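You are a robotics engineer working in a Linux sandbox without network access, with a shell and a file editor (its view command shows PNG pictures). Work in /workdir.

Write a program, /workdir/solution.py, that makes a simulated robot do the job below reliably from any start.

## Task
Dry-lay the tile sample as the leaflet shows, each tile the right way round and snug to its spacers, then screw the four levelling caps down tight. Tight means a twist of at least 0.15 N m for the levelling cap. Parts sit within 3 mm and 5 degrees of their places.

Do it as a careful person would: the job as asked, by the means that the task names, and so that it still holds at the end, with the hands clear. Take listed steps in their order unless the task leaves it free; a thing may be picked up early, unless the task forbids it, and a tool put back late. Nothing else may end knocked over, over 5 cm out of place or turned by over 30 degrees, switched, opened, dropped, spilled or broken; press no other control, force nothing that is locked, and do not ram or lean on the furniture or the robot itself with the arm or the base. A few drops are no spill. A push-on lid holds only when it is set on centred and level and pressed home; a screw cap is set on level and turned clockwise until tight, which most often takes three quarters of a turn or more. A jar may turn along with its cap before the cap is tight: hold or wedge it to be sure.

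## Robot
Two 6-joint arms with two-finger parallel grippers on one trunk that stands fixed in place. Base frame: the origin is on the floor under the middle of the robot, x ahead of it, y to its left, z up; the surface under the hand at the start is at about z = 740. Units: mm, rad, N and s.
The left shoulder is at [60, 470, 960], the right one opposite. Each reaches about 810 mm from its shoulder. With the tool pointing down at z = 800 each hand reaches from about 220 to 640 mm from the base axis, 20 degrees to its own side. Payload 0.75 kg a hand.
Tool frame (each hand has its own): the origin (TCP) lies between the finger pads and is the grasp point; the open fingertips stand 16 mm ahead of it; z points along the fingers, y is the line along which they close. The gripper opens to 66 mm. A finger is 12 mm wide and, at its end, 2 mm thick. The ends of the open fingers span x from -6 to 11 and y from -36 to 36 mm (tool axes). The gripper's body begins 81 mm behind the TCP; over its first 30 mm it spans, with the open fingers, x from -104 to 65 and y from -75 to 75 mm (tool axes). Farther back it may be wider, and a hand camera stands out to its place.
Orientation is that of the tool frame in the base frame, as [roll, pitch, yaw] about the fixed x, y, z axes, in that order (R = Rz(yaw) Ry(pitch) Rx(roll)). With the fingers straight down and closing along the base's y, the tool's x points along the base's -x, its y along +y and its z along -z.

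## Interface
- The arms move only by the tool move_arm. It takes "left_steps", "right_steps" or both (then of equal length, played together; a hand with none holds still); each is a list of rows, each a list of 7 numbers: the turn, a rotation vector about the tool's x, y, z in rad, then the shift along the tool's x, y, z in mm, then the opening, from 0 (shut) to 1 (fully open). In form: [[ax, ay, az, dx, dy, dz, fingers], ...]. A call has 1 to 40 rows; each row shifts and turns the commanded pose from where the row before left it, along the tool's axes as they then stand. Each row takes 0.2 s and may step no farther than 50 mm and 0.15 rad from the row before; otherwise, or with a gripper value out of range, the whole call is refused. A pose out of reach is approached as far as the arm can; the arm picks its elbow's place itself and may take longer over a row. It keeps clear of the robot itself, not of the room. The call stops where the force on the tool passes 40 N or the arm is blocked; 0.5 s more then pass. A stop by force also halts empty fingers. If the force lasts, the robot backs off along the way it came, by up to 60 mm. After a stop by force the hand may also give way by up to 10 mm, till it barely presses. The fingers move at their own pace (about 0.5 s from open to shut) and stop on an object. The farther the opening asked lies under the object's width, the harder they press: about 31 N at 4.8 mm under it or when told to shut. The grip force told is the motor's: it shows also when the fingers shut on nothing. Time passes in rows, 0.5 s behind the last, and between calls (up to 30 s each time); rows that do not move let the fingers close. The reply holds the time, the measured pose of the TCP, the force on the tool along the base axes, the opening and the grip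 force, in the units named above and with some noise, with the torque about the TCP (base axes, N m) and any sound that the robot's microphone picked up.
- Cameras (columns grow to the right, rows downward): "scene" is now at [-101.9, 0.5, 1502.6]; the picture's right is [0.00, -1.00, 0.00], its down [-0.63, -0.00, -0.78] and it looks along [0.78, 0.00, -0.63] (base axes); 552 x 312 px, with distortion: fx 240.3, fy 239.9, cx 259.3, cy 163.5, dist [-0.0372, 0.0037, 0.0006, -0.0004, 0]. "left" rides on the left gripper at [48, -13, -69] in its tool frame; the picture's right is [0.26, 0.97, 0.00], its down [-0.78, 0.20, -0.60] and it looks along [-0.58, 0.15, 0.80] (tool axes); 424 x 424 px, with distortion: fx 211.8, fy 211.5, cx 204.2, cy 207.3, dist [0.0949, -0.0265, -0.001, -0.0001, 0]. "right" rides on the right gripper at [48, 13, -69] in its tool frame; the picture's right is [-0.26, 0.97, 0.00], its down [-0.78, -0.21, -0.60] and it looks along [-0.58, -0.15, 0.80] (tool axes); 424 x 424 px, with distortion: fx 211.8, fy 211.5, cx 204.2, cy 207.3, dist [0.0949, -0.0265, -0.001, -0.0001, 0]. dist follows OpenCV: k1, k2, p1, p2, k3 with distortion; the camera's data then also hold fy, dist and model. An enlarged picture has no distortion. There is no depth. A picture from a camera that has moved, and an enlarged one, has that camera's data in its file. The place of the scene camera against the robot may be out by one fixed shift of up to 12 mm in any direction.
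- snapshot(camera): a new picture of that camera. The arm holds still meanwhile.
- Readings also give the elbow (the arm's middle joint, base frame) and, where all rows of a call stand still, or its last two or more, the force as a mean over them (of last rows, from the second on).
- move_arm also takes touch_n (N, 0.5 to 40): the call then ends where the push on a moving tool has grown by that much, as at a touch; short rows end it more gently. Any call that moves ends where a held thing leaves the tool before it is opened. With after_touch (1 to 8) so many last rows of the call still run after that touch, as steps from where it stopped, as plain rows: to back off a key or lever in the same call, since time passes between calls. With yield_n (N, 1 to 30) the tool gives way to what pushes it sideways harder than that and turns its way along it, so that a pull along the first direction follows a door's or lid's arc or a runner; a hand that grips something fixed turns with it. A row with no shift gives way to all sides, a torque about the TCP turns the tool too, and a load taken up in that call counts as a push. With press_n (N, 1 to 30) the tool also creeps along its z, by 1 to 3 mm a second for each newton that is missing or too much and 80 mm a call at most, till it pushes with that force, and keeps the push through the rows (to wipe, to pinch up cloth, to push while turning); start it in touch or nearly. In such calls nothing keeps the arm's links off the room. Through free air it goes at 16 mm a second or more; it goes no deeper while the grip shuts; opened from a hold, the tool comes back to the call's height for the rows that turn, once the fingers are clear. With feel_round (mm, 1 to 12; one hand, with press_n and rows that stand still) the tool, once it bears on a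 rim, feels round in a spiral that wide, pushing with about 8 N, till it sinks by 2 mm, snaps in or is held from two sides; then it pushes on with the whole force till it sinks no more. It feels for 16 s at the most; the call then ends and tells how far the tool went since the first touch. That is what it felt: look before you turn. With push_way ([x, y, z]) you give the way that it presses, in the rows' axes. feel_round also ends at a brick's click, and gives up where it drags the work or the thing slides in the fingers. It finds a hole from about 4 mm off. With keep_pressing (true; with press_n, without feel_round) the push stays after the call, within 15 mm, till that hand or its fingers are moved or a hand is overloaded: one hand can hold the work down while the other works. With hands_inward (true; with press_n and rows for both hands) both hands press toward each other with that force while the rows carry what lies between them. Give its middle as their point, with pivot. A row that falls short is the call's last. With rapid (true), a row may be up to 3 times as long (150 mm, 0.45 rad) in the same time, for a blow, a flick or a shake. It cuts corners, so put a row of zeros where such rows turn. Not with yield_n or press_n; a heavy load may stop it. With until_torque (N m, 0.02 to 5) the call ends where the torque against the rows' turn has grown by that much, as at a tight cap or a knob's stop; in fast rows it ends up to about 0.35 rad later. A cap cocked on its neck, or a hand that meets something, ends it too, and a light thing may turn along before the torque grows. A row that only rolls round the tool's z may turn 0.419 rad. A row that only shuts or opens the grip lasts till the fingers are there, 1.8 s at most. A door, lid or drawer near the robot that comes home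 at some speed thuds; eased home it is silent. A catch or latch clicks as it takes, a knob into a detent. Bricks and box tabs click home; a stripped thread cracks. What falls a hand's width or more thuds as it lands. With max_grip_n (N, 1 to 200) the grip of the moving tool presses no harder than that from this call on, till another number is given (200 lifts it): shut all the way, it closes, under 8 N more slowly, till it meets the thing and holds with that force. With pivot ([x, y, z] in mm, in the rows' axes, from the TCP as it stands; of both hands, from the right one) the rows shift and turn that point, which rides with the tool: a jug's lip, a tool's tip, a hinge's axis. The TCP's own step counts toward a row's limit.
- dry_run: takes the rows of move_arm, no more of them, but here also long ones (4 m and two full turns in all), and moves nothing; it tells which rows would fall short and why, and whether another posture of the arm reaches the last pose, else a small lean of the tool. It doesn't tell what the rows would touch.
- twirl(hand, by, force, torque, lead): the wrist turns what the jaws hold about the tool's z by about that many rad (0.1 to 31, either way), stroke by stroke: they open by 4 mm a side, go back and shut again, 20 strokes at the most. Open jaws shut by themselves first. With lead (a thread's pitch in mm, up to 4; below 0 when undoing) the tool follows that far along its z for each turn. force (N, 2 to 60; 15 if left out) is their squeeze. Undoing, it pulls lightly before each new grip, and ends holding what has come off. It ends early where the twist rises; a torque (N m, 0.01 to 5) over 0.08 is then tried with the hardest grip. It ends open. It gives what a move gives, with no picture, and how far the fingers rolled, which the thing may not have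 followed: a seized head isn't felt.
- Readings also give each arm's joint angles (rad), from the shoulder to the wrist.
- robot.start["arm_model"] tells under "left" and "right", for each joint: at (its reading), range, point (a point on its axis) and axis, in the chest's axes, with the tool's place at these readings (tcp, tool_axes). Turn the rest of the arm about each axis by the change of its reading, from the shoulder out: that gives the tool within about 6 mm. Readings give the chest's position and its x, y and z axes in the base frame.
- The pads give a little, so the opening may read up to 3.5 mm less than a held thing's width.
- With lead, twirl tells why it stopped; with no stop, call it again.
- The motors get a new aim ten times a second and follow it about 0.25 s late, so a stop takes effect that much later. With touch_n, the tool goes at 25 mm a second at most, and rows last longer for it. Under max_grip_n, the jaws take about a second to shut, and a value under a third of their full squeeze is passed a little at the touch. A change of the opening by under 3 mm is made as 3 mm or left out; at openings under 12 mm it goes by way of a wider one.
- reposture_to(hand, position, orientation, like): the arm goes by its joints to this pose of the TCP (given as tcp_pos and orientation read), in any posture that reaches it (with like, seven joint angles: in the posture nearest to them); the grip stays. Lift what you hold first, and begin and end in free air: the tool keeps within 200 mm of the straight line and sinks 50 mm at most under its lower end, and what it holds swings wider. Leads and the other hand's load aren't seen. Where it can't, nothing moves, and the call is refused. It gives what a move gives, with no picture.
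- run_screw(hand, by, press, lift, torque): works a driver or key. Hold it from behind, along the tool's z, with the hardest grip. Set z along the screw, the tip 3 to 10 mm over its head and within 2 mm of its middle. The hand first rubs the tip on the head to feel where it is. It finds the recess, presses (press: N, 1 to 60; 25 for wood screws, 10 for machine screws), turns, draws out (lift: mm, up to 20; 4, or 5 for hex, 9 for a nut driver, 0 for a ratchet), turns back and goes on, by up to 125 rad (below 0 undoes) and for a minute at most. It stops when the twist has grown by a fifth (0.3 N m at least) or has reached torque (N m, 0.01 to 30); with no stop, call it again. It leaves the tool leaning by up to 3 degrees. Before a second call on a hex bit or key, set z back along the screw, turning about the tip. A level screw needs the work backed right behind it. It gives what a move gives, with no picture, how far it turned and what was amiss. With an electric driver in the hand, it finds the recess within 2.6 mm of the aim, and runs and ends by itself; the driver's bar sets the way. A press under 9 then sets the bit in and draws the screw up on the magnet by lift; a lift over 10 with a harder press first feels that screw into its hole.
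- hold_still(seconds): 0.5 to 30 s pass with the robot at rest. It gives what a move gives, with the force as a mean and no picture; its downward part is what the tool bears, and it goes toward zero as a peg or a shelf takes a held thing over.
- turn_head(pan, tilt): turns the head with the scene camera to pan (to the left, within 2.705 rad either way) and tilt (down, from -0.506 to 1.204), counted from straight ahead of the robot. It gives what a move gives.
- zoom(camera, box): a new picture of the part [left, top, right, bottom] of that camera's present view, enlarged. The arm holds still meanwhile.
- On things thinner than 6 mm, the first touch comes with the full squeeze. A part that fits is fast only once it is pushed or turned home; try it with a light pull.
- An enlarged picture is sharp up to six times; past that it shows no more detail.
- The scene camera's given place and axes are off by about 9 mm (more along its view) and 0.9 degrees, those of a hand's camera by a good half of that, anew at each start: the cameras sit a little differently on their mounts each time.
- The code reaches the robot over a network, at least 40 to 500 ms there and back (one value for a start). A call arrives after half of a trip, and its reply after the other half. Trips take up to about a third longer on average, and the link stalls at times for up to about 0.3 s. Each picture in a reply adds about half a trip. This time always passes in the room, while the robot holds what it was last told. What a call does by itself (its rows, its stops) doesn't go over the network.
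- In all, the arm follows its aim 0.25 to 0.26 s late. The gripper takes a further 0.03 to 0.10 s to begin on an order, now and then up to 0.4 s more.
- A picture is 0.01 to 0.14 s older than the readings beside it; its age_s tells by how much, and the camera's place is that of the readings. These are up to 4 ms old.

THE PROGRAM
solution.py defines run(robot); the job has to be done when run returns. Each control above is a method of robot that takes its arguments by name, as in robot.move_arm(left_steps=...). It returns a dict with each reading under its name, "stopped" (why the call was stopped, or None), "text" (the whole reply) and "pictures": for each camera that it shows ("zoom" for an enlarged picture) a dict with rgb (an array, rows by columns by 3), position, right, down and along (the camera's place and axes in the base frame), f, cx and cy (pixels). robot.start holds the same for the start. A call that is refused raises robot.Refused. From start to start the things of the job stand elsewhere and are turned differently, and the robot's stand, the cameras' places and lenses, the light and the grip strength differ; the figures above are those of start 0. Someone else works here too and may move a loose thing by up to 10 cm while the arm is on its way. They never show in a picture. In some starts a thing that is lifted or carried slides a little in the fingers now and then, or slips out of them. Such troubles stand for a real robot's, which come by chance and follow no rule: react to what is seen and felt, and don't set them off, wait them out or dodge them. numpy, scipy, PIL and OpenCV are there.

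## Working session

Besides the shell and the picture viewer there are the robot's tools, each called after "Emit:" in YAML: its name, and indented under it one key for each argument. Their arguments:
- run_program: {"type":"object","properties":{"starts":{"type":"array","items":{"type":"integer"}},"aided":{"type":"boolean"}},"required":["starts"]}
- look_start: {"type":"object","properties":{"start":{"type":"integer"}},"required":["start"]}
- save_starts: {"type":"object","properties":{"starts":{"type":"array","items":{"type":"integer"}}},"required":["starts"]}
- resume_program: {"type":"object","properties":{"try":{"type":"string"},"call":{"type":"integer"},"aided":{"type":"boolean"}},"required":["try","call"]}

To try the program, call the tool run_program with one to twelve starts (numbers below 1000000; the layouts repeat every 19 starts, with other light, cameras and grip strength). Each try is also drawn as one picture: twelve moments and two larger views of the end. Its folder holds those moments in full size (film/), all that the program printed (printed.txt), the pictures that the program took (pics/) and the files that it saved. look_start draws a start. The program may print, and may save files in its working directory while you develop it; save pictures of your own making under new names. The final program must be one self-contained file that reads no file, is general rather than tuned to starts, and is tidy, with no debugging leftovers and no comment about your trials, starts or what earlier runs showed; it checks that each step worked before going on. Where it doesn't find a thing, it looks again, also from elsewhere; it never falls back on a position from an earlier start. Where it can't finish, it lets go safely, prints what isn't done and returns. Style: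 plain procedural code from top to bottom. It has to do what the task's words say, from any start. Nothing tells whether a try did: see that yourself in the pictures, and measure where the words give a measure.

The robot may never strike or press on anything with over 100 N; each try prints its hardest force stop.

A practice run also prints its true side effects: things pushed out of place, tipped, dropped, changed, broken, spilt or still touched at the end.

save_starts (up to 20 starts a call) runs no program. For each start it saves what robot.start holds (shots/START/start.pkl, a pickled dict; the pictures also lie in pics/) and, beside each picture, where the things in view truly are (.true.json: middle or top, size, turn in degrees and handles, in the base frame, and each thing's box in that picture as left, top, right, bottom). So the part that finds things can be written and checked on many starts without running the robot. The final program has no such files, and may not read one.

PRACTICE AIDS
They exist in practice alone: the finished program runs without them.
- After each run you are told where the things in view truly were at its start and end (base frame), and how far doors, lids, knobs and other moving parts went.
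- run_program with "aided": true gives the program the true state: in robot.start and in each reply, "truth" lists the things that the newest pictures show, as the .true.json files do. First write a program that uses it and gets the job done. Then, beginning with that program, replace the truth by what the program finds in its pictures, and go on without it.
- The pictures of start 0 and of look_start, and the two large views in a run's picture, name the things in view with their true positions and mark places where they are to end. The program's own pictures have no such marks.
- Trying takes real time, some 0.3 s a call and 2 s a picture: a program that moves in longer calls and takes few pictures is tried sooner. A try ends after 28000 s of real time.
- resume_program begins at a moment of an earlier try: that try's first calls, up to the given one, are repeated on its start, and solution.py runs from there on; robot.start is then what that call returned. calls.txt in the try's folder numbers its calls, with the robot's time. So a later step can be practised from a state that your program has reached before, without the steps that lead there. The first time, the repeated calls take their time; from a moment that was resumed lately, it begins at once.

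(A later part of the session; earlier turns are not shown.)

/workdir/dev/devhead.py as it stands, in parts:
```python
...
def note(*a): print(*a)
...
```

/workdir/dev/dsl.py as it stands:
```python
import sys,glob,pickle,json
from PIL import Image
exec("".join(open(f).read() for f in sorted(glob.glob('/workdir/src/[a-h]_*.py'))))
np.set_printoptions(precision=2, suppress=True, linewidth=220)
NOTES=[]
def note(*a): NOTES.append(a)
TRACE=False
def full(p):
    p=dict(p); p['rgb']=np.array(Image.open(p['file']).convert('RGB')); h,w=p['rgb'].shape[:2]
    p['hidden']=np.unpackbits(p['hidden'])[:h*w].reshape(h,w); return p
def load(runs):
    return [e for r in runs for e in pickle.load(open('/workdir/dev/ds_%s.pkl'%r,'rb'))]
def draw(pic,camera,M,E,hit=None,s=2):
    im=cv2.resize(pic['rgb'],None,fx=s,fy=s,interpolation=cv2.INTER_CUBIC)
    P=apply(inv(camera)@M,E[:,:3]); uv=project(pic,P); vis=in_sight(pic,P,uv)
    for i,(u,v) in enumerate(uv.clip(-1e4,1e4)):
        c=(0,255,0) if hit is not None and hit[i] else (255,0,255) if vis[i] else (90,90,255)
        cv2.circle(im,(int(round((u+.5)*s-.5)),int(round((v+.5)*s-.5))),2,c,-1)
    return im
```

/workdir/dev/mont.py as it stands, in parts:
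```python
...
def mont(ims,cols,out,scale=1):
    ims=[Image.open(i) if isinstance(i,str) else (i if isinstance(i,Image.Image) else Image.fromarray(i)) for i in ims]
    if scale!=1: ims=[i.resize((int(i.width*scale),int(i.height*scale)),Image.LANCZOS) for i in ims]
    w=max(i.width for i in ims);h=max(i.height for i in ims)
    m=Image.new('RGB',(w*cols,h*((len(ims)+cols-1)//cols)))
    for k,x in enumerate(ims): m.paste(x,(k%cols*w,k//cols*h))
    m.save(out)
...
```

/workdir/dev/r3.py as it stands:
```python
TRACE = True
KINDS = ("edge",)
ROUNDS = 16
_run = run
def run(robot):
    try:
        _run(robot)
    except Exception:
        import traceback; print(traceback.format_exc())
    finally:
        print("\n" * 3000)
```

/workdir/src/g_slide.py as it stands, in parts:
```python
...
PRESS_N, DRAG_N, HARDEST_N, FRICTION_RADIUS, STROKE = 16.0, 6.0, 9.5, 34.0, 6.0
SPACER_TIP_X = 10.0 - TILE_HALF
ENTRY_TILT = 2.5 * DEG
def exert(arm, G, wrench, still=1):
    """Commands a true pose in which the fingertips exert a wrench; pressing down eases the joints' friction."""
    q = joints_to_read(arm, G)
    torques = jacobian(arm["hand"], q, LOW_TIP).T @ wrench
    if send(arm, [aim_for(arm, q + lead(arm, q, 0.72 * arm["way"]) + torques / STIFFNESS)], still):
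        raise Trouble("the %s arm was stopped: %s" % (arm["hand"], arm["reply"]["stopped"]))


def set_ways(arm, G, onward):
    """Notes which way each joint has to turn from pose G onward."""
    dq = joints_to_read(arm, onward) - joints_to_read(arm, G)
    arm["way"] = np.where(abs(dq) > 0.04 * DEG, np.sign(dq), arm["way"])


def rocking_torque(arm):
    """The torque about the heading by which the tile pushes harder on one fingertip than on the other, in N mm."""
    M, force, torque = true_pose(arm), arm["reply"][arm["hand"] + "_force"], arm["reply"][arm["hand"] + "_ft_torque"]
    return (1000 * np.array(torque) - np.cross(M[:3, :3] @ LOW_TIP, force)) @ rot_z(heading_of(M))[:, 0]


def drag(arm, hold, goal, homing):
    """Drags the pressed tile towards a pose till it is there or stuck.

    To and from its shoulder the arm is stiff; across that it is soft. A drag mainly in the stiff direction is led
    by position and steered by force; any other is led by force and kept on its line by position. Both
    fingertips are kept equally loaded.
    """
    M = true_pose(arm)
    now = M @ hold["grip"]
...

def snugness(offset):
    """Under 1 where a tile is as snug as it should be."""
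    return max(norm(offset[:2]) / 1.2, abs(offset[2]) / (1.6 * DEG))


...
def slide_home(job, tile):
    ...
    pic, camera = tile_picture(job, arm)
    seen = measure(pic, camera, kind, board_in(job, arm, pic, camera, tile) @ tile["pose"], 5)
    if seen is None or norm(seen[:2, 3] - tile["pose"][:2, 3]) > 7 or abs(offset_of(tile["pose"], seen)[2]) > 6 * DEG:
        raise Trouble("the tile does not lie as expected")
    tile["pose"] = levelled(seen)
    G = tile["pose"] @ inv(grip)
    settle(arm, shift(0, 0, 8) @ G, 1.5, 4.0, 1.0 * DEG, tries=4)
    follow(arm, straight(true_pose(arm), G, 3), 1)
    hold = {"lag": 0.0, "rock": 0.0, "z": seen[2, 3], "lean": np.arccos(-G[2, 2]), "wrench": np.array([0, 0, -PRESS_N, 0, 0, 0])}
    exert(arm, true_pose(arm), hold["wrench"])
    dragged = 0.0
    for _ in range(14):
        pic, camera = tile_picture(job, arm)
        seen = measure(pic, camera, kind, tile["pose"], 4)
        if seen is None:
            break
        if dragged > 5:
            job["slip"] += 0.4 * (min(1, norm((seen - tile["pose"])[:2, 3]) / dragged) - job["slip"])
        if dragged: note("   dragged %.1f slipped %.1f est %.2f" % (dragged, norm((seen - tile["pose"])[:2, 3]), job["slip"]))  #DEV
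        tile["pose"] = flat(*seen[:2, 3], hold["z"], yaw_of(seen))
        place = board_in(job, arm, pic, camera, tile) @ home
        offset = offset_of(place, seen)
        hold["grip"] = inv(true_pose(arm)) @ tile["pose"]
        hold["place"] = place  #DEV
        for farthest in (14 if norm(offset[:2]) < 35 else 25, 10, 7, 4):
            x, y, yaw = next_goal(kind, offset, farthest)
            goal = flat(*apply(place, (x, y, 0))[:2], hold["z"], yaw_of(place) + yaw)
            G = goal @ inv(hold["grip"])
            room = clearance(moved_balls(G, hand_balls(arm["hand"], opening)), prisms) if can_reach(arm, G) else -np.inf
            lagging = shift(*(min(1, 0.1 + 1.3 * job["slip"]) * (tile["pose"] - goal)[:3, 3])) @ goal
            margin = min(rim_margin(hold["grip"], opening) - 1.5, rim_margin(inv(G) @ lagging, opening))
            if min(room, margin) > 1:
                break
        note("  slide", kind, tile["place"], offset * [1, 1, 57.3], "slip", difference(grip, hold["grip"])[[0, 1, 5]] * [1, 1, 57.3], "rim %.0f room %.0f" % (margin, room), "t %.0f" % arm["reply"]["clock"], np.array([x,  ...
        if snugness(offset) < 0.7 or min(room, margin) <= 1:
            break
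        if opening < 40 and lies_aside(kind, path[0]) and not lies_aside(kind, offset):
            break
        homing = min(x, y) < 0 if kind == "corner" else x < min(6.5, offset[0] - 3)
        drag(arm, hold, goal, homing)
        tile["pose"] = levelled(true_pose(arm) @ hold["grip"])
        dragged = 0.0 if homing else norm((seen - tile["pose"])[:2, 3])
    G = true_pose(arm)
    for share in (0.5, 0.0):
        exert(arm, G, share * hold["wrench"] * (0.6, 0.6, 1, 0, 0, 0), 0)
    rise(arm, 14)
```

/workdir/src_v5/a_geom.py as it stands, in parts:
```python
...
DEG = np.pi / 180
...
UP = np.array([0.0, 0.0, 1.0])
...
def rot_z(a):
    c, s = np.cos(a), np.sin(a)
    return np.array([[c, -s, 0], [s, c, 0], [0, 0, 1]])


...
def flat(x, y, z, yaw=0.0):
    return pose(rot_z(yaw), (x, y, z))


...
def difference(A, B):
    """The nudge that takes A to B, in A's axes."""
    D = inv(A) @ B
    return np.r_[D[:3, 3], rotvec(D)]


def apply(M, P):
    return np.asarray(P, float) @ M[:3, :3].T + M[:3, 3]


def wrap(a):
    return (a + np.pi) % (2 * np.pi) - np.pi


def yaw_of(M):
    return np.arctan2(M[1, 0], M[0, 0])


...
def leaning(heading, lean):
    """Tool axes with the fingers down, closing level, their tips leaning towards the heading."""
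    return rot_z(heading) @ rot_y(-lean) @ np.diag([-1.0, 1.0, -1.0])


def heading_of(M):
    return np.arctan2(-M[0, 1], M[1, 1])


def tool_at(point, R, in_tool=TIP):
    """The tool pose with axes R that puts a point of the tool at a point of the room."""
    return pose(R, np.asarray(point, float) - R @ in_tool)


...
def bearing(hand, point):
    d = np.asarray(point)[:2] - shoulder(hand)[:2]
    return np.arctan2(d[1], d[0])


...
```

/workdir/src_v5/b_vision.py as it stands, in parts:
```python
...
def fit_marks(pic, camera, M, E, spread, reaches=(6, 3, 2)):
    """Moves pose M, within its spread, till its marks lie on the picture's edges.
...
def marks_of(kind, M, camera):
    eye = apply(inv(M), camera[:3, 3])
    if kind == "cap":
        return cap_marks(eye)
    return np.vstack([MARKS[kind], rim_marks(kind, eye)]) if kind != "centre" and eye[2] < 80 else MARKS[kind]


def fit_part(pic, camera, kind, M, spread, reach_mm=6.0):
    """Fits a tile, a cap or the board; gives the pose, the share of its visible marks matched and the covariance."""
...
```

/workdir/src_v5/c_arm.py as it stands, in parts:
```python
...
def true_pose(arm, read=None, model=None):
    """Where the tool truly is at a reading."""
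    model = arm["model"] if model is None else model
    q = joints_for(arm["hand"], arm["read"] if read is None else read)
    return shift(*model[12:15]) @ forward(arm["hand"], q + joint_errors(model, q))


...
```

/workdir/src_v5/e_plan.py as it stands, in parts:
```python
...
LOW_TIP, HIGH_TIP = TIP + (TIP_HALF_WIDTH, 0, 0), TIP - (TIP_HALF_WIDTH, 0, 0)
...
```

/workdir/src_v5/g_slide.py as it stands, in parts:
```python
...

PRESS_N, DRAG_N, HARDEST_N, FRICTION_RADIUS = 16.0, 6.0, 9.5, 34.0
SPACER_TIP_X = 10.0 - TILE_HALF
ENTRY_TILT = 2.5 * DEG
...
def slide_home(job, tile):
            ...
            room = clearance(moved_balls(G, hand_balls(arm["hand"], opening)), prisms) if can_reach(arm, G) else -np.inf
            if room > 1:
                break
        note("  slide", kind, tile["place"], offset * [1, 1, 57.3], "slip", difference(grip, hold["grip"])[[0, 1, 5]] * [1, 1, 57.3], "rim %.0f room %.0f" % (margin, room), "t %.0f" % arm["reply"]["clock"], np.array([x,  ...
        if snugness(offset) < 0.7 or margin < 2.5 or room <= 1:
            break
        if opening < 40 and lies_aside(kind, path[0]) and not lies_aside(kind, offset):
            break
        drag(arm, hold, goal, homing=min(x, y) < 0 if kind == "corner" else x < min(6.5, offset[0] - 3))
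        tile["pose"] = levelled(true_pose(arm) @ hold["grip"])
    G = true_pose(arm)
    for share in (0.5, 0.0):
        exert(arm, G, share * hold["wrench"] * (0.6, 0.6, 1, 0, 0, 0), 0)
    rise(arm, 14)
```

```bash
cd /workdir && grep -h -E "RES|Error|Trace" runs/041_start10/printed.txt runs/041_start5/printed.txt; ls dev/ds_*
```

```text
RES r6 [5.4/6.6 -0.2/-0.3 y 0.1/0.1] [6.5/7.5 -0.1/-0.1 y -0.1/-0.2] [6.2/6.9 0.1/0.2 y -0.0/0.0] [4.8/5.1 -0.3/-0.2 y -0.1/-0.0]
RES r12 [9.9/10.8 0.3/0.1 y 0.2/0.2] [12.7/13.5 0.5/0.7 y 0.1/-0.2] [12.8/13.8 0.1/-0.2 y -0.1/-0.0] [9.8/10.8 -0.1/-0.4 y -0.0/-0.2]
RES r12N10 [10.4/12.4 -0.1/-0.4 y 0.2/0.1] [7.7/10.2 0.1/0.0 y 0.1/-0.2] [9.3/11.6 -0.0/0.1 y -0.1/0.0] [10.8/11.7 0.5/0.4 y 0.4/0.3]
RES d8 [9.1/10.2 -0.8/-1.5 y 0.0/-0.2] [4.8/5.7 0.2/-0.2 y -0.0/-0.4] [6.1/6.7 0.7/0.8 y 0.0/-0.1] [7.7/8.2 -2.2/-2.6 y 0.3/-0.0]
RES t8 [0.6/0.6 -0.3/0.1 y 0.1/-0.3] [0.7/0.7 -0.2/-0.2 y 0.1/-0.7] [-0.2/0.8 -0.1/0.0 y 0.0/-0.7] [0.4/1.1 -0.3/-0.4 y -0.0/-0.7]
RES t8 mu.45 [0.3/1.0 0.1/-0.5 y -0.0/-0.8] [0.6/0.5 -0.2/-0.3 y 0.0/-0.7] [0.4/0.8 -0.1/0.3 y -0.1/-0.9] [1.0/0.9 -0.4/-0.3 y -0.0/-0.9]
RES turn8 [-0.0/2.3 0.1/0.1 y 0.2/8.2] [-0.0/-0.7 -0.1/-0.0 y 0.8/7.9] [-0.0/-2.1 -0.1/0.3 y 0.6/8.0] [0.4/1.3 -0.3/-0.0 y 1.0/7.9]
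RES turn8 N22 [-0.5/0.6 -0.1/0.4 y 0.6/8.3] [-0.3/-0.9 -0.3/-0.0 y 1.4/7.9] [0.0/-1.0 -0.0/0.5 y 0.5/8.0] [-0.1/0.7 -0.3/0.2 y 0.8/8.6]
RES r6 turn4 [4.2/5.1 -0.3/0.3 y 1.5/4.1] [4.9/6.2 -0.0/0.1 y 1.9/4.1] [4.7/6.7 0.2/0.4 y 1.9/3.8] [4.1/5.3 0.1/-0.0 y 1.5/4.2]
RES r6 turn8 [1.7/4.5 0.1/0.2 y 1.6/8.5] [6.3/7.1 0.2/0.4 y 4.5/7.9] [7.1/7.2 0.2/0.6 y 3.3/8.0] [2.5/4.9 -0.2/-0.1 y 1.7/8.1]
RES r3 turn8 [-0.1/3.1 -0.2/0.2 y 0.3/8.2] [2.3/4.8 0.1/0.2 y 1.4/8.0] [1.1/4.5 0.1/0.5 y 0.5/8.3] [0.7/2.8 0.0/-0.1 y 1.6/8.6]
RES r6 N22 [0.1/2.0 -0.1/0.1 y 0.1/0.0] [7.4/8.7 0.2/-0.0 y -0.1/-0.2] [7.4/8.4 -0.0/0.3 y -0.1/-0.1] [2.5/3.1 -0.1/-0.1 y 0.0/0.3]
RES r6 [2.5/4.4 -0.1/-0.1 y -0.1/-0.1] [7.2/8.7 -0.1/-0.3 y -0.1/0.1] [8.2/9.0 -0.2/0.0 y -0.0/0.1] [3.3/5.0 -0.1/-0.1 y -0.1/-0.1]
RES r12 [7.0/10.0 0.2/0.7 y 0.0/-0.1] [13.1/14.9 -0.6/-0.2 y -0.1/0.1] [13.2/14.8 -0.3/-0.3 y 0.0/0.0] [9.3/11.1 -0.6/-0.2 y -0.0/0.1]
RES r12N10 [6.5/10.6 -0.0/0.4 y -0.0/0.1] [11.3/13.4 -0.3/-0.1 y -0.6/0.1] [11.8/13.7 0.1/-0.3 y 0.0/0.1] [8.0/10.7 -0.0/-0.3 y -0.1/-0.2]
RES d8 [4.3/6.9 -0.0/-0.4 y 0.4/-0.1] [9.8/10.3 -1.0/-1.2 y 0.2/0.1] [11.0/11.6 0.6/0.8 y 0.2/0.2] [5.0/5.4 -0.1/-0.3 y 0.1/-0.2]
RES t8 [0.5/1.0 0.1/0.0 y -0.0/-0.9] [0.8/1.5 -0.1/-0.1 y -0.0/-0.5] [0.0/1.9 -0.0/-0.4 y -0.0/-0.5] [10.7/11.0 -0.2/0.1 y 0.8/0.3]
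RES t8 mu.45 [0.6/0.6 -0.3/0.2 y 0.0/-0.6] [0.9/1.4 -0.1/0.0 y 0.1/-0.8] [13.3/16.1 -0.4/-0.3 y 0.3/0.6] [24.8/25.4 -0.2/-0.4 y 1.8/1.6]
RES turn8 [0.2/2.0 -0.3/0.5 y 0.2/8.2] [-0.2/0.3 -0.3/-0.1 y 0.4/8.3] [-0.3/-1.3 0.0/0.4 y 0.1/7.9] [-0.5/1.3 -0.1/0.0 y 0.4/8.0]
RES turn8 N22 [-0.0/1.3 0.3/0.2 y 0.3/8.0] [0.2/-0.4 0.3/0.3 y 0.6/8.3] [-0.4/-0.9 -0.2/-0.0 y 0.4/8.3] [-0.2/0.7 -0.1/0.2 y 0.9/8.4]
RES r6 turn4 [0.5/5.0 -0.2/0.1 y 0.3/4.2] [6.4/7.9 0.1/0.3 y 2.4/4.1] [5.6/7.3 0.3/0.5 y 2.6/3.9] [4.3/5.0 0.0/-0.2 y 1.5/4.0]
RES r6 turn8 [1.8/5.5 -0.3/0.2 y 1.0/8.1] [5.6/7.5 -0.2/0.3 y 3.0/8.3] [4.0/7.0 0.6/1.0 y 4.1/8.0] [0.4/5.0 -0.2/0.1 y 0.8/8.1]
RES r3 turn8 [0.3/3.9 -0.1/0.3 y 0.1/8.4] [2.3/3.9 0.0/0.5 y 3.0/8.2] [1.4/4.7 -0.0/0.5 y 1.7/8.2] [0.2/3.0 -0.4/-0.3 y 0.7/8.2]
RES r6 N22 [5.1/5.8 -0.0/0.0 y 0.2/0.2] [4.9/6.9 -0.1/-0.2 y 0.0/0.2] [5.7/7.1 0.1/0.2 y -0.1/0.0] [3.0/4.6 -0.1/0.1 y 0.0/0.2]
dev/ds_032_start0.pkl
dev/ds_032_start7.pkl
dev/ds_035_start13.pkl
dev/ds_035_start18.pkl
dev/ds_035_start9.pkl
```

```bash
cd /workdir && cp src_v5/g_slide.py src_v5/z_main.py src/ && python3 - <<'E'
p='src/g_slide.py'; s=open(p).read()
s=s.replace('''def snugness(offset):''','''def flick(arm, hold, goal, outward):
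    """Moves the pressed tile towards a pose in one quick stroke, which a slippery tile follows, too.

    To and from its shoulder the arm is stiff; across that it is too soft to steer, so there the strokes zigzag,
    outward first if a direction is given.
    """
    M = true_pose(arm)
    now = M @ hold["grip"]
    to_tool = inv(now) @ tool_at(apply(M, LOW_TIP), leaning(heading_of(M), hold["lean"]), LOW_TIP)
    radial, tangential = rot_z(bearing(arm["hand"], now[:3, 3]))[:2, :2].T
    stiff, soft = (goal - now)[:2, 3] @ radial, (goal - now)[:2, 3] @ tangential
    if abs(soft) > 1.3 * STEEPEST * abs(stiff):
        way = np.sign(stiff if outward is None else outward @ radial)
        soft = np.copysign(abs(soft) + STEEPEST * stiff * way, soft) / 2
        stiff = way * abs(soft) / STEEPEST
    along = radial * stiff + tangential * np.clip(soft, -STEEPEST * abs(stiff), STEEPEST * abs(stiff))
    length = np.clip(np.hypot(stiff, soft), SHORTEST if outward is None else 3, LONGEST)
    along /= norm(along)
    turn = np.clip(1.2 * wrap(yaw_of(goal) - yaw_of(now)), -0.6 * length * DEG, 0.6 * length * DEG)
    share = np.r_[length * along, 25 * turn]
    share /= norm(share)
    xy = now[:2, 3] + length * along
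    target = flat(*(xy + hold["lag"] * radial), hold["z"], yaw_of(now) + turn) @ to_tool
    set_ways(arm, M, target)
    hold["wrench"] = np.r_[hold["friction"] * share[:2], -PRESS_N, hold["rock"] * rot_z(heading_of(M))[:, 0] + UP * DRAG_N * 25 * share[2]]
    exert(arm, target, hold["wrench"])
    went = (true_pose(arm) @ hold["grip"] - now)[:2, 3]
    behind = ((went @ radial) * (along @ tangential) / (along @ radial) - went @ tangential) * np.sign(along @ tangential)
    hold["lag"] = np.clip(hold["lag"] + 0.4 * (length * along - went) @ radial, -3, 3)
    hold["friction"] = np.clip(hold["friction"] + 0.1 * behind, 5, 8)
    hold["rock"] = np.clip(hold["rock"] + 0.3 * rocking_torque(arm), -500, 500)
    note("     flick %.1f at %.0f went %.1f %.1f turn %.1f lag %.1f fr %.1f rock %.0f" % (length, np.arctan2(along @ tangential, along @ radial) / DEG, went @ along, along[0] * went[1] - along[1] * went[0], turn / DEG, hold["lag"], hold["friction"], hold["rock"]))  #DEV


def snugness(offset):''')
s=s.replace("SPACER_TIP_X = ","STEEPEST, SHORTEST, LONGEST = 1.25, 5.5, 13.0\nSPACER_TIP_X = ")
s=s.replace('hold = {"lag": 0.0,','hold = {"lag": 0.8, "friction": 6.4,')
s=s.replace('''        drag(arm, hold, goal, homing=min(x, y) < 0 if kind == "corner" else x < min(6.5, offset[0] - 3))
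''','''        homing = min(x, y) < 0 if kind == "corner" else x < min(6.5, offset[0] - 3)
        flick(arm, hold, goal, None if homing else place[:2, :2] @ (1, kind == "corner"))
''')
s=s.replace("(14 if norm(offset[:2]) < 35 else 25, 10, 7, 4)","(13, 10, 7, 4)").replace("for _ in range(14):","for _ in range(20):")
open(p,'w').write(s)
p='src/z_main.py'; s=open(p).read()
open(p,'w').write(s)
E
sed -i 's/KINDS = ("edge",)/KINDS = ("edge", "corner")/; s/ROUNDS = 16/ROUNDS = 24/' dev/r3.py; ./build.sh dev/r3.py
cat > dev/s.sh <<'E'
#!/bin/bash
# s.sh run : compact slide log
python3 - $1 <<'P'
import sys,re,glob
f=sorted(glob.glob('/workdir/runs/'+sys.argv[1]+'*'))[0]+'/printed.txt'
num=lambda s:[float(x) for x in re.findall(r'-?\d+\.?\d*',s)]
for l in open(f):
    if l.startswith('WORK'): print('\n'+l.split("'")[1][0]+''.join(re.findall(r'\d+',l)[:1]),end=' ')
    elif l.startswith('press plan'): print(l.split()[2][0].upper()+','.join(re.findall(r'-?\d+',l)[:5]),end=': ')
    elif l.startswith('  slide'):
        n=num(l); print('(%.0f %.0f %.0f)'%tuple(n[1:4]) if abs(n[1])>3 else '(%.1f %.1f %.1f)'%tuple(n[1:4]),end='' ); last=l
        if 'snug' in l: print(' snug',end='')
        elif n[7]<2.5: print(' rim',end='')
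        elif n[8]<=1: print(' room',end='')
    elif l.startswith(('Trying','stopped','Giving','Not done','All eight','Trace')) or 'Error' in l: print(' !'+l.strip()[:70],end=' ')
    elif l.startswith('plan') and 'relay' in l: print('relay',end='')
    elif l.startswith('  stroke'): n=num(l); print('%.0f/%.2f'%(n[0],n[2]),end=' ')
    elif l.startswith('  post over'): print('o',end=' ')
print()
P
E
chmod +x dev/s.sh
```

```text
(no output)
```

Emit:
run_program:
  starts: [10,5,13]
  aided: true

```text
start 10: the program ran to its end; ended at 790 s after 388 calls; force stops 0; side effects: none; picture: runs/042_start10/film.png
truly, at the start (base frame, mm): edge tile middle [358.0, 186.0, 748.0], turned 146.0 degrees; corner tile middle [365.0, 330.0, 748.0], turned -38.0 degrees; edge tile middle [370.0, -387.0, 748.0], turned -30.0 degrees; corner tile middle [362.0, -235.0, 748.0], turned -108.0 degrees; edge tile middle [492.0, 328.0, 748.0], turned 78.0 degrees; corner tile middle [482.0, 198.0, 748.0], turned -108.0 degrees; edge tile middle [556.0, -254.0, 748.0], turned -111.0 degrees; corner tile middle [553.0, -380.0, 748.0], turned 130.0 degrees; levelling cap middle [611.0, 369.0, 754.0], turned 13.0 degrees; levelling cap middle [645.0, 209.0, 754.0], turned 16.0 degrees; levelling cap middle [635.0, -251.0, 754.0], turned 47.0 degrees; levelling cap middle [691.0, -322.0, 754.0], turned -20.0 degrees
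truly, at the end (base frame, mm): edge tile middle [429.0, -31.0, 760.0], turned 90.0 degrees; corner tile middle [429.0, 30.0, 760.0], turned 91.0 degrees; edge tile middle [490.0, -91.0, 760.0], turned -180.0 degrees; corner tile middle [551.0, -91.0, 760.0], turned -89.0 degrees; edge tile middle [490.0, 30.0, 760.0], turned 0.0 degrees; corner tile middle [551.0, 30.0, 760.0], turned 0.0 degrees; edge tile middle [551.0, -30.0, 760.0], turned -90.0 degrees; corner tile middle [429.0, -91.0, 760.0], turned -180.0 degrees; levelling cap middle [611.0, 369.0, 754.0], turned 13.0 degrees; levelling cap middle [645.0, 209.0, 754.0], turned 16.0 degrees; levelling cap middle [635.0, -251.0, 754.0], turned 47.0 degrees; levelling cap middle [691.0, -322.0, 754.0], turned -20.0 degrees

start 5: the program ran to its end; ended at 855 s after 522 calls; force stops 0; side effects: none; picture: runs/042_start5/film.png
truly, at the start (base frame, mm): edge tile middle [435.0, 120.0, 748.0], turned -44.0 degrees; corner tile middle [512.0, 308.0, 748.0], turned -91.0 degrees; edge tile middle [404.0, -504.0, 748.0], turned 77.0 degrees; corner tile middle [390.0, -330.0, 748.0], turned 35.0 degrees; edge tile middle [426.0, 215.0, 748.0], turned -172.0 degrees; corner tile middle [554.0, 162.0, 748.0], turned -5.0 degrees; edge tile middle [537.0, -331.0, 748.0], turned 60.0 degrees; corner tile middle [510.0, -451.0, 748.0], turned -154.0 degrees; levelling cap middle [607.0, 334.0, 754.0], turned -64.0 degrees; levelling cap middle [558.0, 84.0, 754.0], turned -37.0 degrees; levelling cap middle [663.0, -248.0, 754.0], turned 63.0 degrees; levelling cap middle [729.0, -368.0, 754.0], turned -161.0 degrees
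truly, at the end (base frame, mm): edge tile middle [479.0, -80.0, 760.0], turned 90.0 degrees; corner tile middle [601.0, -20.0, 760.0], turned 0.0 degrees; edge tile middle [540.0, -141.0, 760.0], turned 180.0 degrees; corner tile middle [479.0, -141.0, 760.0], turned 180.0 degrees; edge tile middle [540.0, -19.0, 760.0], turned 0.0 degrees; corner tile middle [479.0, -19.0, 760.0], turned 90.0 degrees; edge tile middle [601.0, -80.0, 760.0], turned -90.0 degrees; corner tile middle [601.0, -140.0, 760.0], turned -89.0 degrees; levelling cap middle [607.0, 334.0, 754.0], turned -64.0 degrees; levelling cap middle [558.0, 84.0, 754.0], turned -37.0 degrees; levelling cap middle [663.0, -248.0, 754.0], turned 63.0 degrees; levelling cap middle [729.0, -368.0, 754.0], turned -161.0 degrees

start 13: the program ran to its end; ended at 653 s after 403 calls; force stops 0; side effects: none; picture: runs/042_start13/film.png
truly, at the start (base frame, mm): edge tile middle [398.0, 180.0, 748.0], turned -61.0 degrees; corner tile middle [425.0, 291.0, 748.0], turned 95.0 degrees; edge tile middle [384.0, -305.0, 748.0], turned 157.0 degrees; corner tile middle [399.0, -202.0, 748.0], turned -149.0 degrees; edge tile middle [525.0, 348.0, 748.0], turned 27.0 degrees; corner tile middle [531.0, 257.0, 748.0], turned 3.0 degrees; edge tile middle [493.0, -152.0, 748.0], turned 0.0 degrees; corner tile middle [544.0, -328.0, 748.0], turned -177.0 degrees; levelling cap middle [679.0, 316.0, 754.0], turned 133.0 degrees; levelling cap middle [661.0, 217.0, 754.0], turned -166.0 degrees; levelling cap middle [712.0, -140.0, 754.0], turned -179.0 degrees; levelling cap middle [620.0, -164.0, 754.0], turned 176.0 degrees
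truly, at the end (base frame, mm): edge tile middle [540.0, 80.0, 760.0], turned 0.0 degrees; corner tile middle [479.0, 80.0, 760.0], turned 91.0 degrees; edge tile middle [540.0, -41.0, 760.0], turned -179.0 degrees; corner tile middle [479.0, -41.0, 760.0], turned 179.0 degrees; edge tile middle [601.0, 20.0, 760.0], turned -90.0 degrees; corner tile middle [601.0, 80.0, 760.0], turned 0.0 degrees; edge tile middle [479.0, 19.0, 760.0], turned 90.0 degrees; corner tile middle [601.0, -41.0, 760.0], turned -89.0 degrees; levelling cap middle [679.0, 316.0, 754.0], turned 133.0 degrees; levelling cap middle [661.0, 217.0, 754.0], turned -166.0 degrees; levelling cap middle [712.0, -140.0, 754.0], turned -179.0 degrees; levelling cap middle [620.0, -164.0, 754.0], turned 176.0 degrees
```

```bash
cd /workdir && for s in 10 5 13; do dev/s.sh 042_start$s; done
```

```text
e0 R30,-6,50,0,0: (15 -31 2)(16 -22 2)(17 -11 2)(17 -5 3)(17 -5 3) rim
e0 R35,6,50,0,0: (18 -4 3)(18 -2 3)(7 2 3)(2.4 1.0 0.7)(1.0 0.4 0.3) room
e1 L30,0,43,0,0: (11 1 -2)(10 -1 -2)(10 -1 -2)(4 -0 -0)(-0.1 -0.2 -0.4) snug
e3 R30,6,50,0,0: (12 4 -3)(10 -1 -2)(4 0 -0)(0.1 0.8 0.1) snug
e2 L30,6,43,0,0: (11 5 -3)(9 -2 -2)(4 0 -1)(4 -0 -1) room(2.8 -0.0 -0.5) rim
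e2 L30,12,50,0,0: (2.3 0.2 -0.3)(-0.3 0.2 -0.1) snug
c0 L35,0,43,0,0: (9 25 -1)(9 12 -1)(8 4 -1)(-0.8 1.8 -0.2)(-0.5 0.0 -0.0) snug
c3 R30,6,50,0,-6: (15 8 1)(6 9 0)(1.2 -0.1 0.2)(-0.4 0.3 0.4) snug
c1 L23,0,50,0,0: (14 3 0)(4 1 -0)(-0.7 -0.4 -0.1) snug
c2 R23,0,50,0,0: (14 3 0)(5 -1 0)(-0.1 -0.5 0.1) snug !All eight tiles are laid and all four caps are tight. 

e0 R30,-6,50,0,0: (14 -32 2)(17 -20 3)(18 -8 3)(19 -5 3) rim
e0 R39,6,50,0,0: (19 -5 3)(10 -2 3)(10 2 3)(4 0 1) room
e0 R35,6,50,0,0: (4 1 1)(0.5 0.0 0.2) snug
e1  !stopped left stopped in row 3 (left hand): the held thing left the too  !Trying anew: the edge slipped out of the fingers. 
e1 R35,0,50,0,0: (33 9 -2)(33 8 -2)(33 7 -2)(20 5 -3)(20 4 -3)(20 2 -3)(9 0 -3) room
e1 R35,0,50,0,0: (9 0 -3)(9 -2 -3)(5 -0 -2)(-0.0 -0.0 -0.3) snug
e3 R30,30,50,0,0: (11 4 -3)(10 -1 -3)(6 0 -1)(6 0 -1) rim
e3 R30,12,50,0,0: (6 0 -1)(-0.4 0.8 -0.3)(-0.3 -0.1 -0.2) snug
e2 R23,0,50,0,0: (23 -44 2)(20 -32 2)(17 -22 2)(15 -9 2)(15 -6 1)(15 -3 2)(10 -3 2)(9 1 2) rim
e2 R30,0,50,0,0: (9 1 2)(2.6 0.1 0.6)(0.1 -0.1 0.2) snug
c0 L42,-12,50,-8,0: (15 44 -8)(18 34 -6)(18 22 -3)(16 15 -1)(4 -1 -2)
c0 R42,0,50,0,0: (6 -0 -2)(10 4 1)(-0.2 -1.4 -0.2)(-0.6 -1.9 0.0)(1.7 0.6 -0.2) rim
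c3 R30,12,43,0,0: (14 10 1)(9 11 1)(6 11 1)(-0.1 -0.1 0.5) snug
c1 L30,0,50,0,0: (14 4 0)(4 -1 0)(0.1 -0.5 -0.3) snug
c2 R23,0,50,0,0: (11 3 0)(2.6 -0.4 0.1)(0.3 -0.7 0.1) snug !All eight tiles are laid and all four caps are tight. 

e0 L42,-20,20,-8,12: (14 50 -3)(17 38 -2)(17 25 -2)(18 13 -2)
e0 L39,0,50,0,0: (18 12 -2)(20 5 -2)(20 2 -3)(5 -2 -3)(0.6 -0.5 0.0) snug
e1 L30,-6,50,0,0: (14 -9 3)(16 -4 2)(15 3 2)(15 -3 2)(13 2 2)(17 2 2)(16 -5 3)(14 1 2)(9 -0 3)(8 2 3)(2.1 -0.3 0.7)(-0.4 -0.7 -0.1) snug
e3 R30,6,43,0,0: (25 -8 3)(17 -3 2)(9 -0 2)(7 2 3)(7 2 3)(6 2 2)(0.4 1.1 1.1)(0.1 0.1 0.5) snug
e2 L23,6,50,0,0: (10 7 -3)(8 -2 -3)(4 -0 -1)(-0.3 0.2 -0.2) snug
c0 L35,-6,43,0,0: (7 31 -0)(9 19 -0)(9 6 -0)(-0.3 1.8 -0.2)(-0.2 -0.4 -0.1) snug
c3 R42,0,43,0,0: (31 7 0)(20 9 -0)(8 9 0)(3 -0 0)(-0.2 0.0 0.2) snug
c1 L23,0,50,0,0: (14 4 0)(4 -0 0)(-0.6 -0.2 0.2) snug
c2 R23,0,50,0,0: (4 15 -0)(-0.4 4.7 -0.0)(-0.1 -0.8 -0.3) snug !All eight tiles are laid and all four caps are tight. 
```

```bash
cd /workdir && awk "/WORK \('edge', 1\)/,/WORK \('edge', 3\)/" runs/042_start13/printed.txt | grep -E "slide|flick" | sed 's/  */ /g; s/slip \[[^]]*\]//' | cut -c1-110; awk "/WORK \('corner', 0\)/,/WORK \('corner', 3\)/" runs/042_start5/printed.txt | grep -E "slide|flick|board |survey" | sed 's/  */ /g; s/slip \[[^]]*\]//' | tail -22| cut -c1-150; python3 - <<'E'
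import re,glob,numpy as np
R=[]
for f in glob.glob('/workdir/runs/042_*/printed.txt'):
    for l in open(f):
        if 'flick' in l: R.append([float(x) for x in re.findall(r'-?\d+\.?\d*',l)])
R=np.array(R); a=np.abs(R[:,1])
for lo,hi in ((0,25),(25,45),(45,60),(120,135),(135,155),(155,181)):
    m=(a>=lo)&(a<hi); 
    if m.sum(): print(lo,hi,m.sum(),'len %.1f err %.1f+-%.1f cross %.1f+-%.1f'%(R[m,0].mean(),(R[m,2]-R[m,0]).mean(),(R[m,2]-R[m,0]).std(),(R[m,3]*np.sign(np.sin(2*R[m,1]/57.3))).mean(),R[m,3].std()))
E
```

```text
 slide edge 1 [14.3 -8.6 2.55]  rim 10 room 20 t 253 [16.29 -3.5 2.5 ]
 flick 5.5 at -164 went 5.6 -0.0 turn -0.1 lag 0.8 fr 6.4 rock -12
 slide edge 1 [16.34 -3.74 2.5 ]  rim 10 room 12 t 254 [ 8.24 -0.71 2.5 ]
 flick 3.3 at -129 went 6.4 0.1 turn 0.0 lag 1.6 fr 6.4 rock -19
 slide edge 1 [14.85 2.53 2.48]  rim 10 room 19 t 256 [16.26 -3.5 2.5 ]
 flick 6.2 at 51 went 5.3 -1.0 turn 0.0 lag 1.5 fr 6.5 rock -8
 slide edge 1 [14.9 -2.61 2.36]  rim 10 room 12 t 257 [ 8.17 -0.78 2.5 ]
 flick 3.0 at -129 went 4.4 0.5 turn 0.2 lag 1.7 fr 6.5 rock -24
 slide edge 1 [13.48 1.51 2.38]  rim 10 room 18 t 259 [17.18 1.51 2.5 ]
 flick 3.7 at 129 went 3.0 1.0 turn 0.1 lag 1.8 fr 6.6 rock -81
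 slide edge 1 [16.65 2.23 2.45]  rim 10 room 19 t 260 [16.24 -3.5 2.5 ]
 flick 5.7 at 34 went 7.3 0.5 turn 0.1 lag 1.4 fr 6.6 rock -119
 slide edge 1 [16.29 -4.99 2.68]  rim 10 room 12 t 261 [ 8.33 -0.61 2.5 ]
 flick 4.7 at -129 went 6.4 0.4 turn -0.2 lag 1.8 fr 6.5 rock -96
 slide edge 1 [14.49 1.27 2.5 ]  rim 10 room 12 t 263 [ 8.24 -0.71 2.5 ]
 flick 6.6 at -35 went 6.1 -0.1 turn 0.0 lag 2.0 fr 6.5 rock -110
 slide edge 1 [ 8.88 -0.41 2.63]  rim 10 room 9 t 264 [7.38 2.36 2.5 ]
 flick 3.0 at -129 went 2.7 0.6 turn -0.2 lag 1.7 fr 6.4 rock -96
 slide edge 1 [7.88 1.64 2.77]  rim 10 room 7 t 265 [ 3.38 0. -0.83]
 flick 5.5 at -32 went 6.4 -0.1 turn -3.3 lag 1.4 fr 6.4 rock -84
 slide edge 1 [ 2.11 -0.31 0.67]  rim 9 room 4 t 267 [-2.5 0. -0.2]
 flick 5.5 at -51 went 4.1 0.7 turn -1.0 lag 1.5 fr 6.5 rock -78
 slide edge 1 [-0.36 -0.7 -0.06]  rim 9 room 2 t 268 snug
 flick 6.4 at -51 went 17.4 -11.8 turn 1.6 lag 0.9 fr 5.0 rock 10
 board 124 [-0.45 0.18 0.39 -0.01 0.01 0.07] [0.07 0.09 0.11]
 slide corner 0 [ 3.95 -0.73 -1.81]  rim 7 room -inf t 640 [ 6.78 2.1 -1.08]
 head board share 0.92 [ 0.01 -0. -0.01 0. -0. -0. ]
survey EEEEKKKKCCCC min share 0.98 e0(-0.0 -0.5 -0.1) e1(-0.3 -0.4 -0.2) e2(-0.4 -0.5 -0.1) e3(-0.2 -0.3 -0.2) c0(4.8 -1.1 -1.8)
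 board 105 [-0.28 -0.11 0.65 -0.04 0.05 -0.08] [0.3 0.13 0.15]
 board 102 [-0.36 0.05 0.21 -0.06 0.01 -0.11] [0.45 0.17 0.13]
 slide corner 0 [ 6.08 -0.41 -1.77]  rim 10 room 14 t 668 [13.08 6.59 0. ]
 flick 9.9 at 4 went 10.1 0.2 turn 2.1 lag 0.7 fr 6.4 rock 14
 board 58 [-0.18 0.09 0.25 -0.14 0.03 -0.1 ] [0.54 0.4 0.39]
 slide corner 0 [10.45 4.06 0.52]  rim 7 room 10 t 669 [-1.55 -0.93 0.05]
 flick 13.0 at 162 went 13.9 0.5 turn -0.6 lag 1.1 fr 6.4 rock 20
 board 130 [-0.17 0.06 0.6 -0.09 0.08 -0.04] [0.08 0.07 0.11]
 slide corner 0 [-0.17 -1.38 -0.21]  rim 7 room 11 t 670 [-2.54 -3.75 0. ]
 flick 5.5 at -176 went 6.6 -0.9 turn 0.3 lag 1.6 fr 6.5 rock 21
 board 173 [-0.36 -0.17 0.79 -0.11 0.09 -0.02] [0.07 0.07 0.09]
 slide corner 0 [-0.63 -1.93 0.01]  rim 6 room 13 t 671 [-3. -4.29 0. ]
 flick 5.5 at -176 went 6.1 -0.3 turn -0.0 lag 1.9 fr 6.6 rock 38
 board 202 [-0.15 -0.28 0.45 -0.06 0.04 -0.1 ] [0.06 0.08 0.07]
 slide corner 0 [ 1.71 0.59 -0.17]  rim -1 room 11 t 672 [-2.96 -1.42 0. ]
 head board share 0.92 [ 0.01 -0. -0.01 0. -0. -0. ]
survey EEEEKKKKCCCC min share 0.98 e0(-0.0 -0.5 -0.1) e1(-0.3 -0.4 -0.2) e2(-0.4 -0.5 -0.1) e3(-0.2 -0.3 -0.2) c0(0.2 -0.4 -0.3)
0 25 7 len 8.3 err -0.1+-0.6 cross -0.6+-0.8
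25 45 18 len 8.4 err -0.2+-1.1 cross -0.2+-0.7
45 60 53 len 7.6 err -0.4+-2.0 cross -0.5+-1.9
120 135 25 len 8.1 err 1.3+-1.2 cross 0.6+-1.0
135 155 5 len 7.2 err 0.9+-1.5 cross 0.2+-0.8
155 181 8 len 6.4 err 0.9+-0.4 cross 0.2+-0.8
```

```bash
cd /workdir && python3 - <<'E'
p='src/g_slide.py'; s=open(p).read()
a=s.index("def drag("); b=s.index("def flick(")
s=s[:a]+s[b:]
a=s.index("def flick("); b=s.index("def snugness(")
s=s[:a]+'''def stroke_towards(arm, start, goal, outward):
    """The next stroke from a point towards a goal.

    To and from its shoulder the arm is stiff. Across that it is too soft to steer, so that way it goes in a zigzag,
    outward first.
    """
    axes = rot_z(bearing(arm["hand"], start))[:2, :2]
    stiff, soft = (goal - start) @ axes
    if abs(soft) > STEEPEST * abs(stiff):
        way = np.copysign(1, outward @ axes[:, 0] if abs(soft) > 4 * abs(stiff) and outward.any() else stiff)
        soft = np.copysign(abs(soft) + STEEPEST * stiff * way, soft) / 2
        stiff = way * abs(soft) / STEEPEST
    length = np.hypot(stiff, soft)
    return axes @ (stiff, soft) * np.clip(length, 3 if outward.any() else 5.5, LONGEST_STROKE) / length


def drag(arm, hold, goal, outward):
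    """Drags the pressed tile towards a pose in one quick stroke; under a slow one the fingertips might slip."""
    M = true_pose(arm)
    now = M @ hold["grip"]
    to_tool = inv(now) @ tool_at(apply(M, LOW_TIP), leaning(heading_of(M), hold["lean"]), LOW_TIP)
    radial, tangential = rot_z(bearing(arm["hand"], now[:3, 3]))[:2, :2].T
    stroke = stroke_towards(arm, now[:2, 3], goal[:2, 3], outward)
    most = 0.6 * DEG * norm(stroke)
    turn = np.clip(1.2 * wrap(yaw_of(goal) - yaw_of(now)), -most, most)
    friction = np.r_[stroke, FRICTION_RADIUS * turn]
    friction *= hold["friction"] / norm(friction)
    torque = hold["rock"] * rot_z(heading_of(M))[:, 0] + FRICTION_RADIUS * friction[2] * UP
    hold["wrench"] = np.r_[friction[:2], -PRESS_N, torque]
    target = flat(*(now[:2, 3] + stroke + hold["lag"] * radial), hold["z"], yaw_of(now) + turn) @ to_tool
    set_ways(arm, M, target)
    exert(arm, target, hold["wrench"])
    went = (true_pose(arm) @ hold["grip"] - now)[:2, 3]
    behind = (went @ radial) / (stroke @ radial) * abs(stroke @ tangential) - went @ tangential * np.sign(stroke @ tangential)
    hold["lag"] = np.clip(hold["lag"] + 0.4 * (stroke - went) @ radial, -3, 3)
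    hold["friction"] = np.clip(hold["friction"] + 0.1 * behind, 5, 8)
    hold["rock"] = np.clip(hold["rock"] + 0.3 * rocking_torque(arm), -500, 500)
    note("     flick %.1f at %.0f went %.1f %.1f turn %.1f lag %.1f fr %.1f rock %.0f" % (norm(stroke), np.arctan2(stroke @ tangential, stroke @ radial) / DEG, went @ stroke / norm(stroke), (stroke[0] * went[1] - stroke[1] * went[0]) / norm(stroke), turn / DEG, hold["lag"], hold["friction"], hold["rock"]))  #DEV


'''+s[b:]
s=s.replace("PRESS_N, DRAG_N, HARDEST_N, FRICTION_RADIUS = 16.0, 6.0, 9.5, 34.0\nSTEEPEST, SHORTEST, LONGEST = 1.25, 5.5, 13.0","PRESS_N, DRAG_N, FRICTION_RADIUS = 16.0, 6.4, 25.0\nSTEEPEST, LONGEST_STROKE = 1.25, 13.0")
s=s.replace('"friction": 6.4,','"friction": DRAG_N,')
s=s.replace('''flick(arm, hold, goal, None if homing else place[:2, :2] @ (1, kind == "corner"))''','''drag(arm, hold, goal, place[:2, :2] @ (1, kind == "corner") * (not homing))''')
s=s.replace("(13, 10, 7, 4)","(LONGEST_STROKE, 10, 7, 4)")
s=s.replace('''        hold["place"] = place  #DEV\n''','')
open(p,'w').write(s)
E
cat > dev/c2.py <<'E'
exec(open('/workdir/dev/dsl.py').read())
sys.path.insert(0,"/workdir/dev"); from mont import mont
D=[e for e in load(['035_start18']) if e[0]=='measure' and e[7] is None]
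ims=[]
for _,p,cam,kind,guess,doubt,tilt,M,fn in D:
    pic=full(p); M,share,_=fit_part(pic,cam,kind,guess,(doubt,doubt,3,tilt,tilt,.1),doubt+2)
    E=marks_of(kind,guess,cam); _,hit,_=fit_marks(pic,cam,M,E,(1e-3,)*3+(1e-6,)*3,(2,))
    print(p['file'],fn,kind,share,len(E),hit.sum(),difference(guess,M)*[1,1,1,57,57,57]); ims.append(draw(pic,cam,M,E,hit)[100:620,100:748])
mont(ims[:4],2,'/workdir/t.png',1)
E
python3 dev/c2.py
```

```text
/workdir/runs/035_start18/pics/099_left.png slide_home edge 0.5441176470588235 136 37 [ 0.25  0.1   0.28 -0.01  0.22  0.25]
/workdir/runs/035_start18/pics/117_left.png slide_home edge 0.5735294117647058 136 39 [-0.55  0.32  0.52 -0.04  0.29 -0.02]
/workdir/runs/035_start18/pics/134_left.png slide_home edge 0.5588235294117647 136 38 [ 0.11  0.11  0.28 -0.11  0.26  0.3 ]
/workdir/runs/035_start18/pics/177_left.png slide_home edge 0.5735294117647058 136 38 [-0.06  0.53  0.06 -0.1   0.15  0.46]
```

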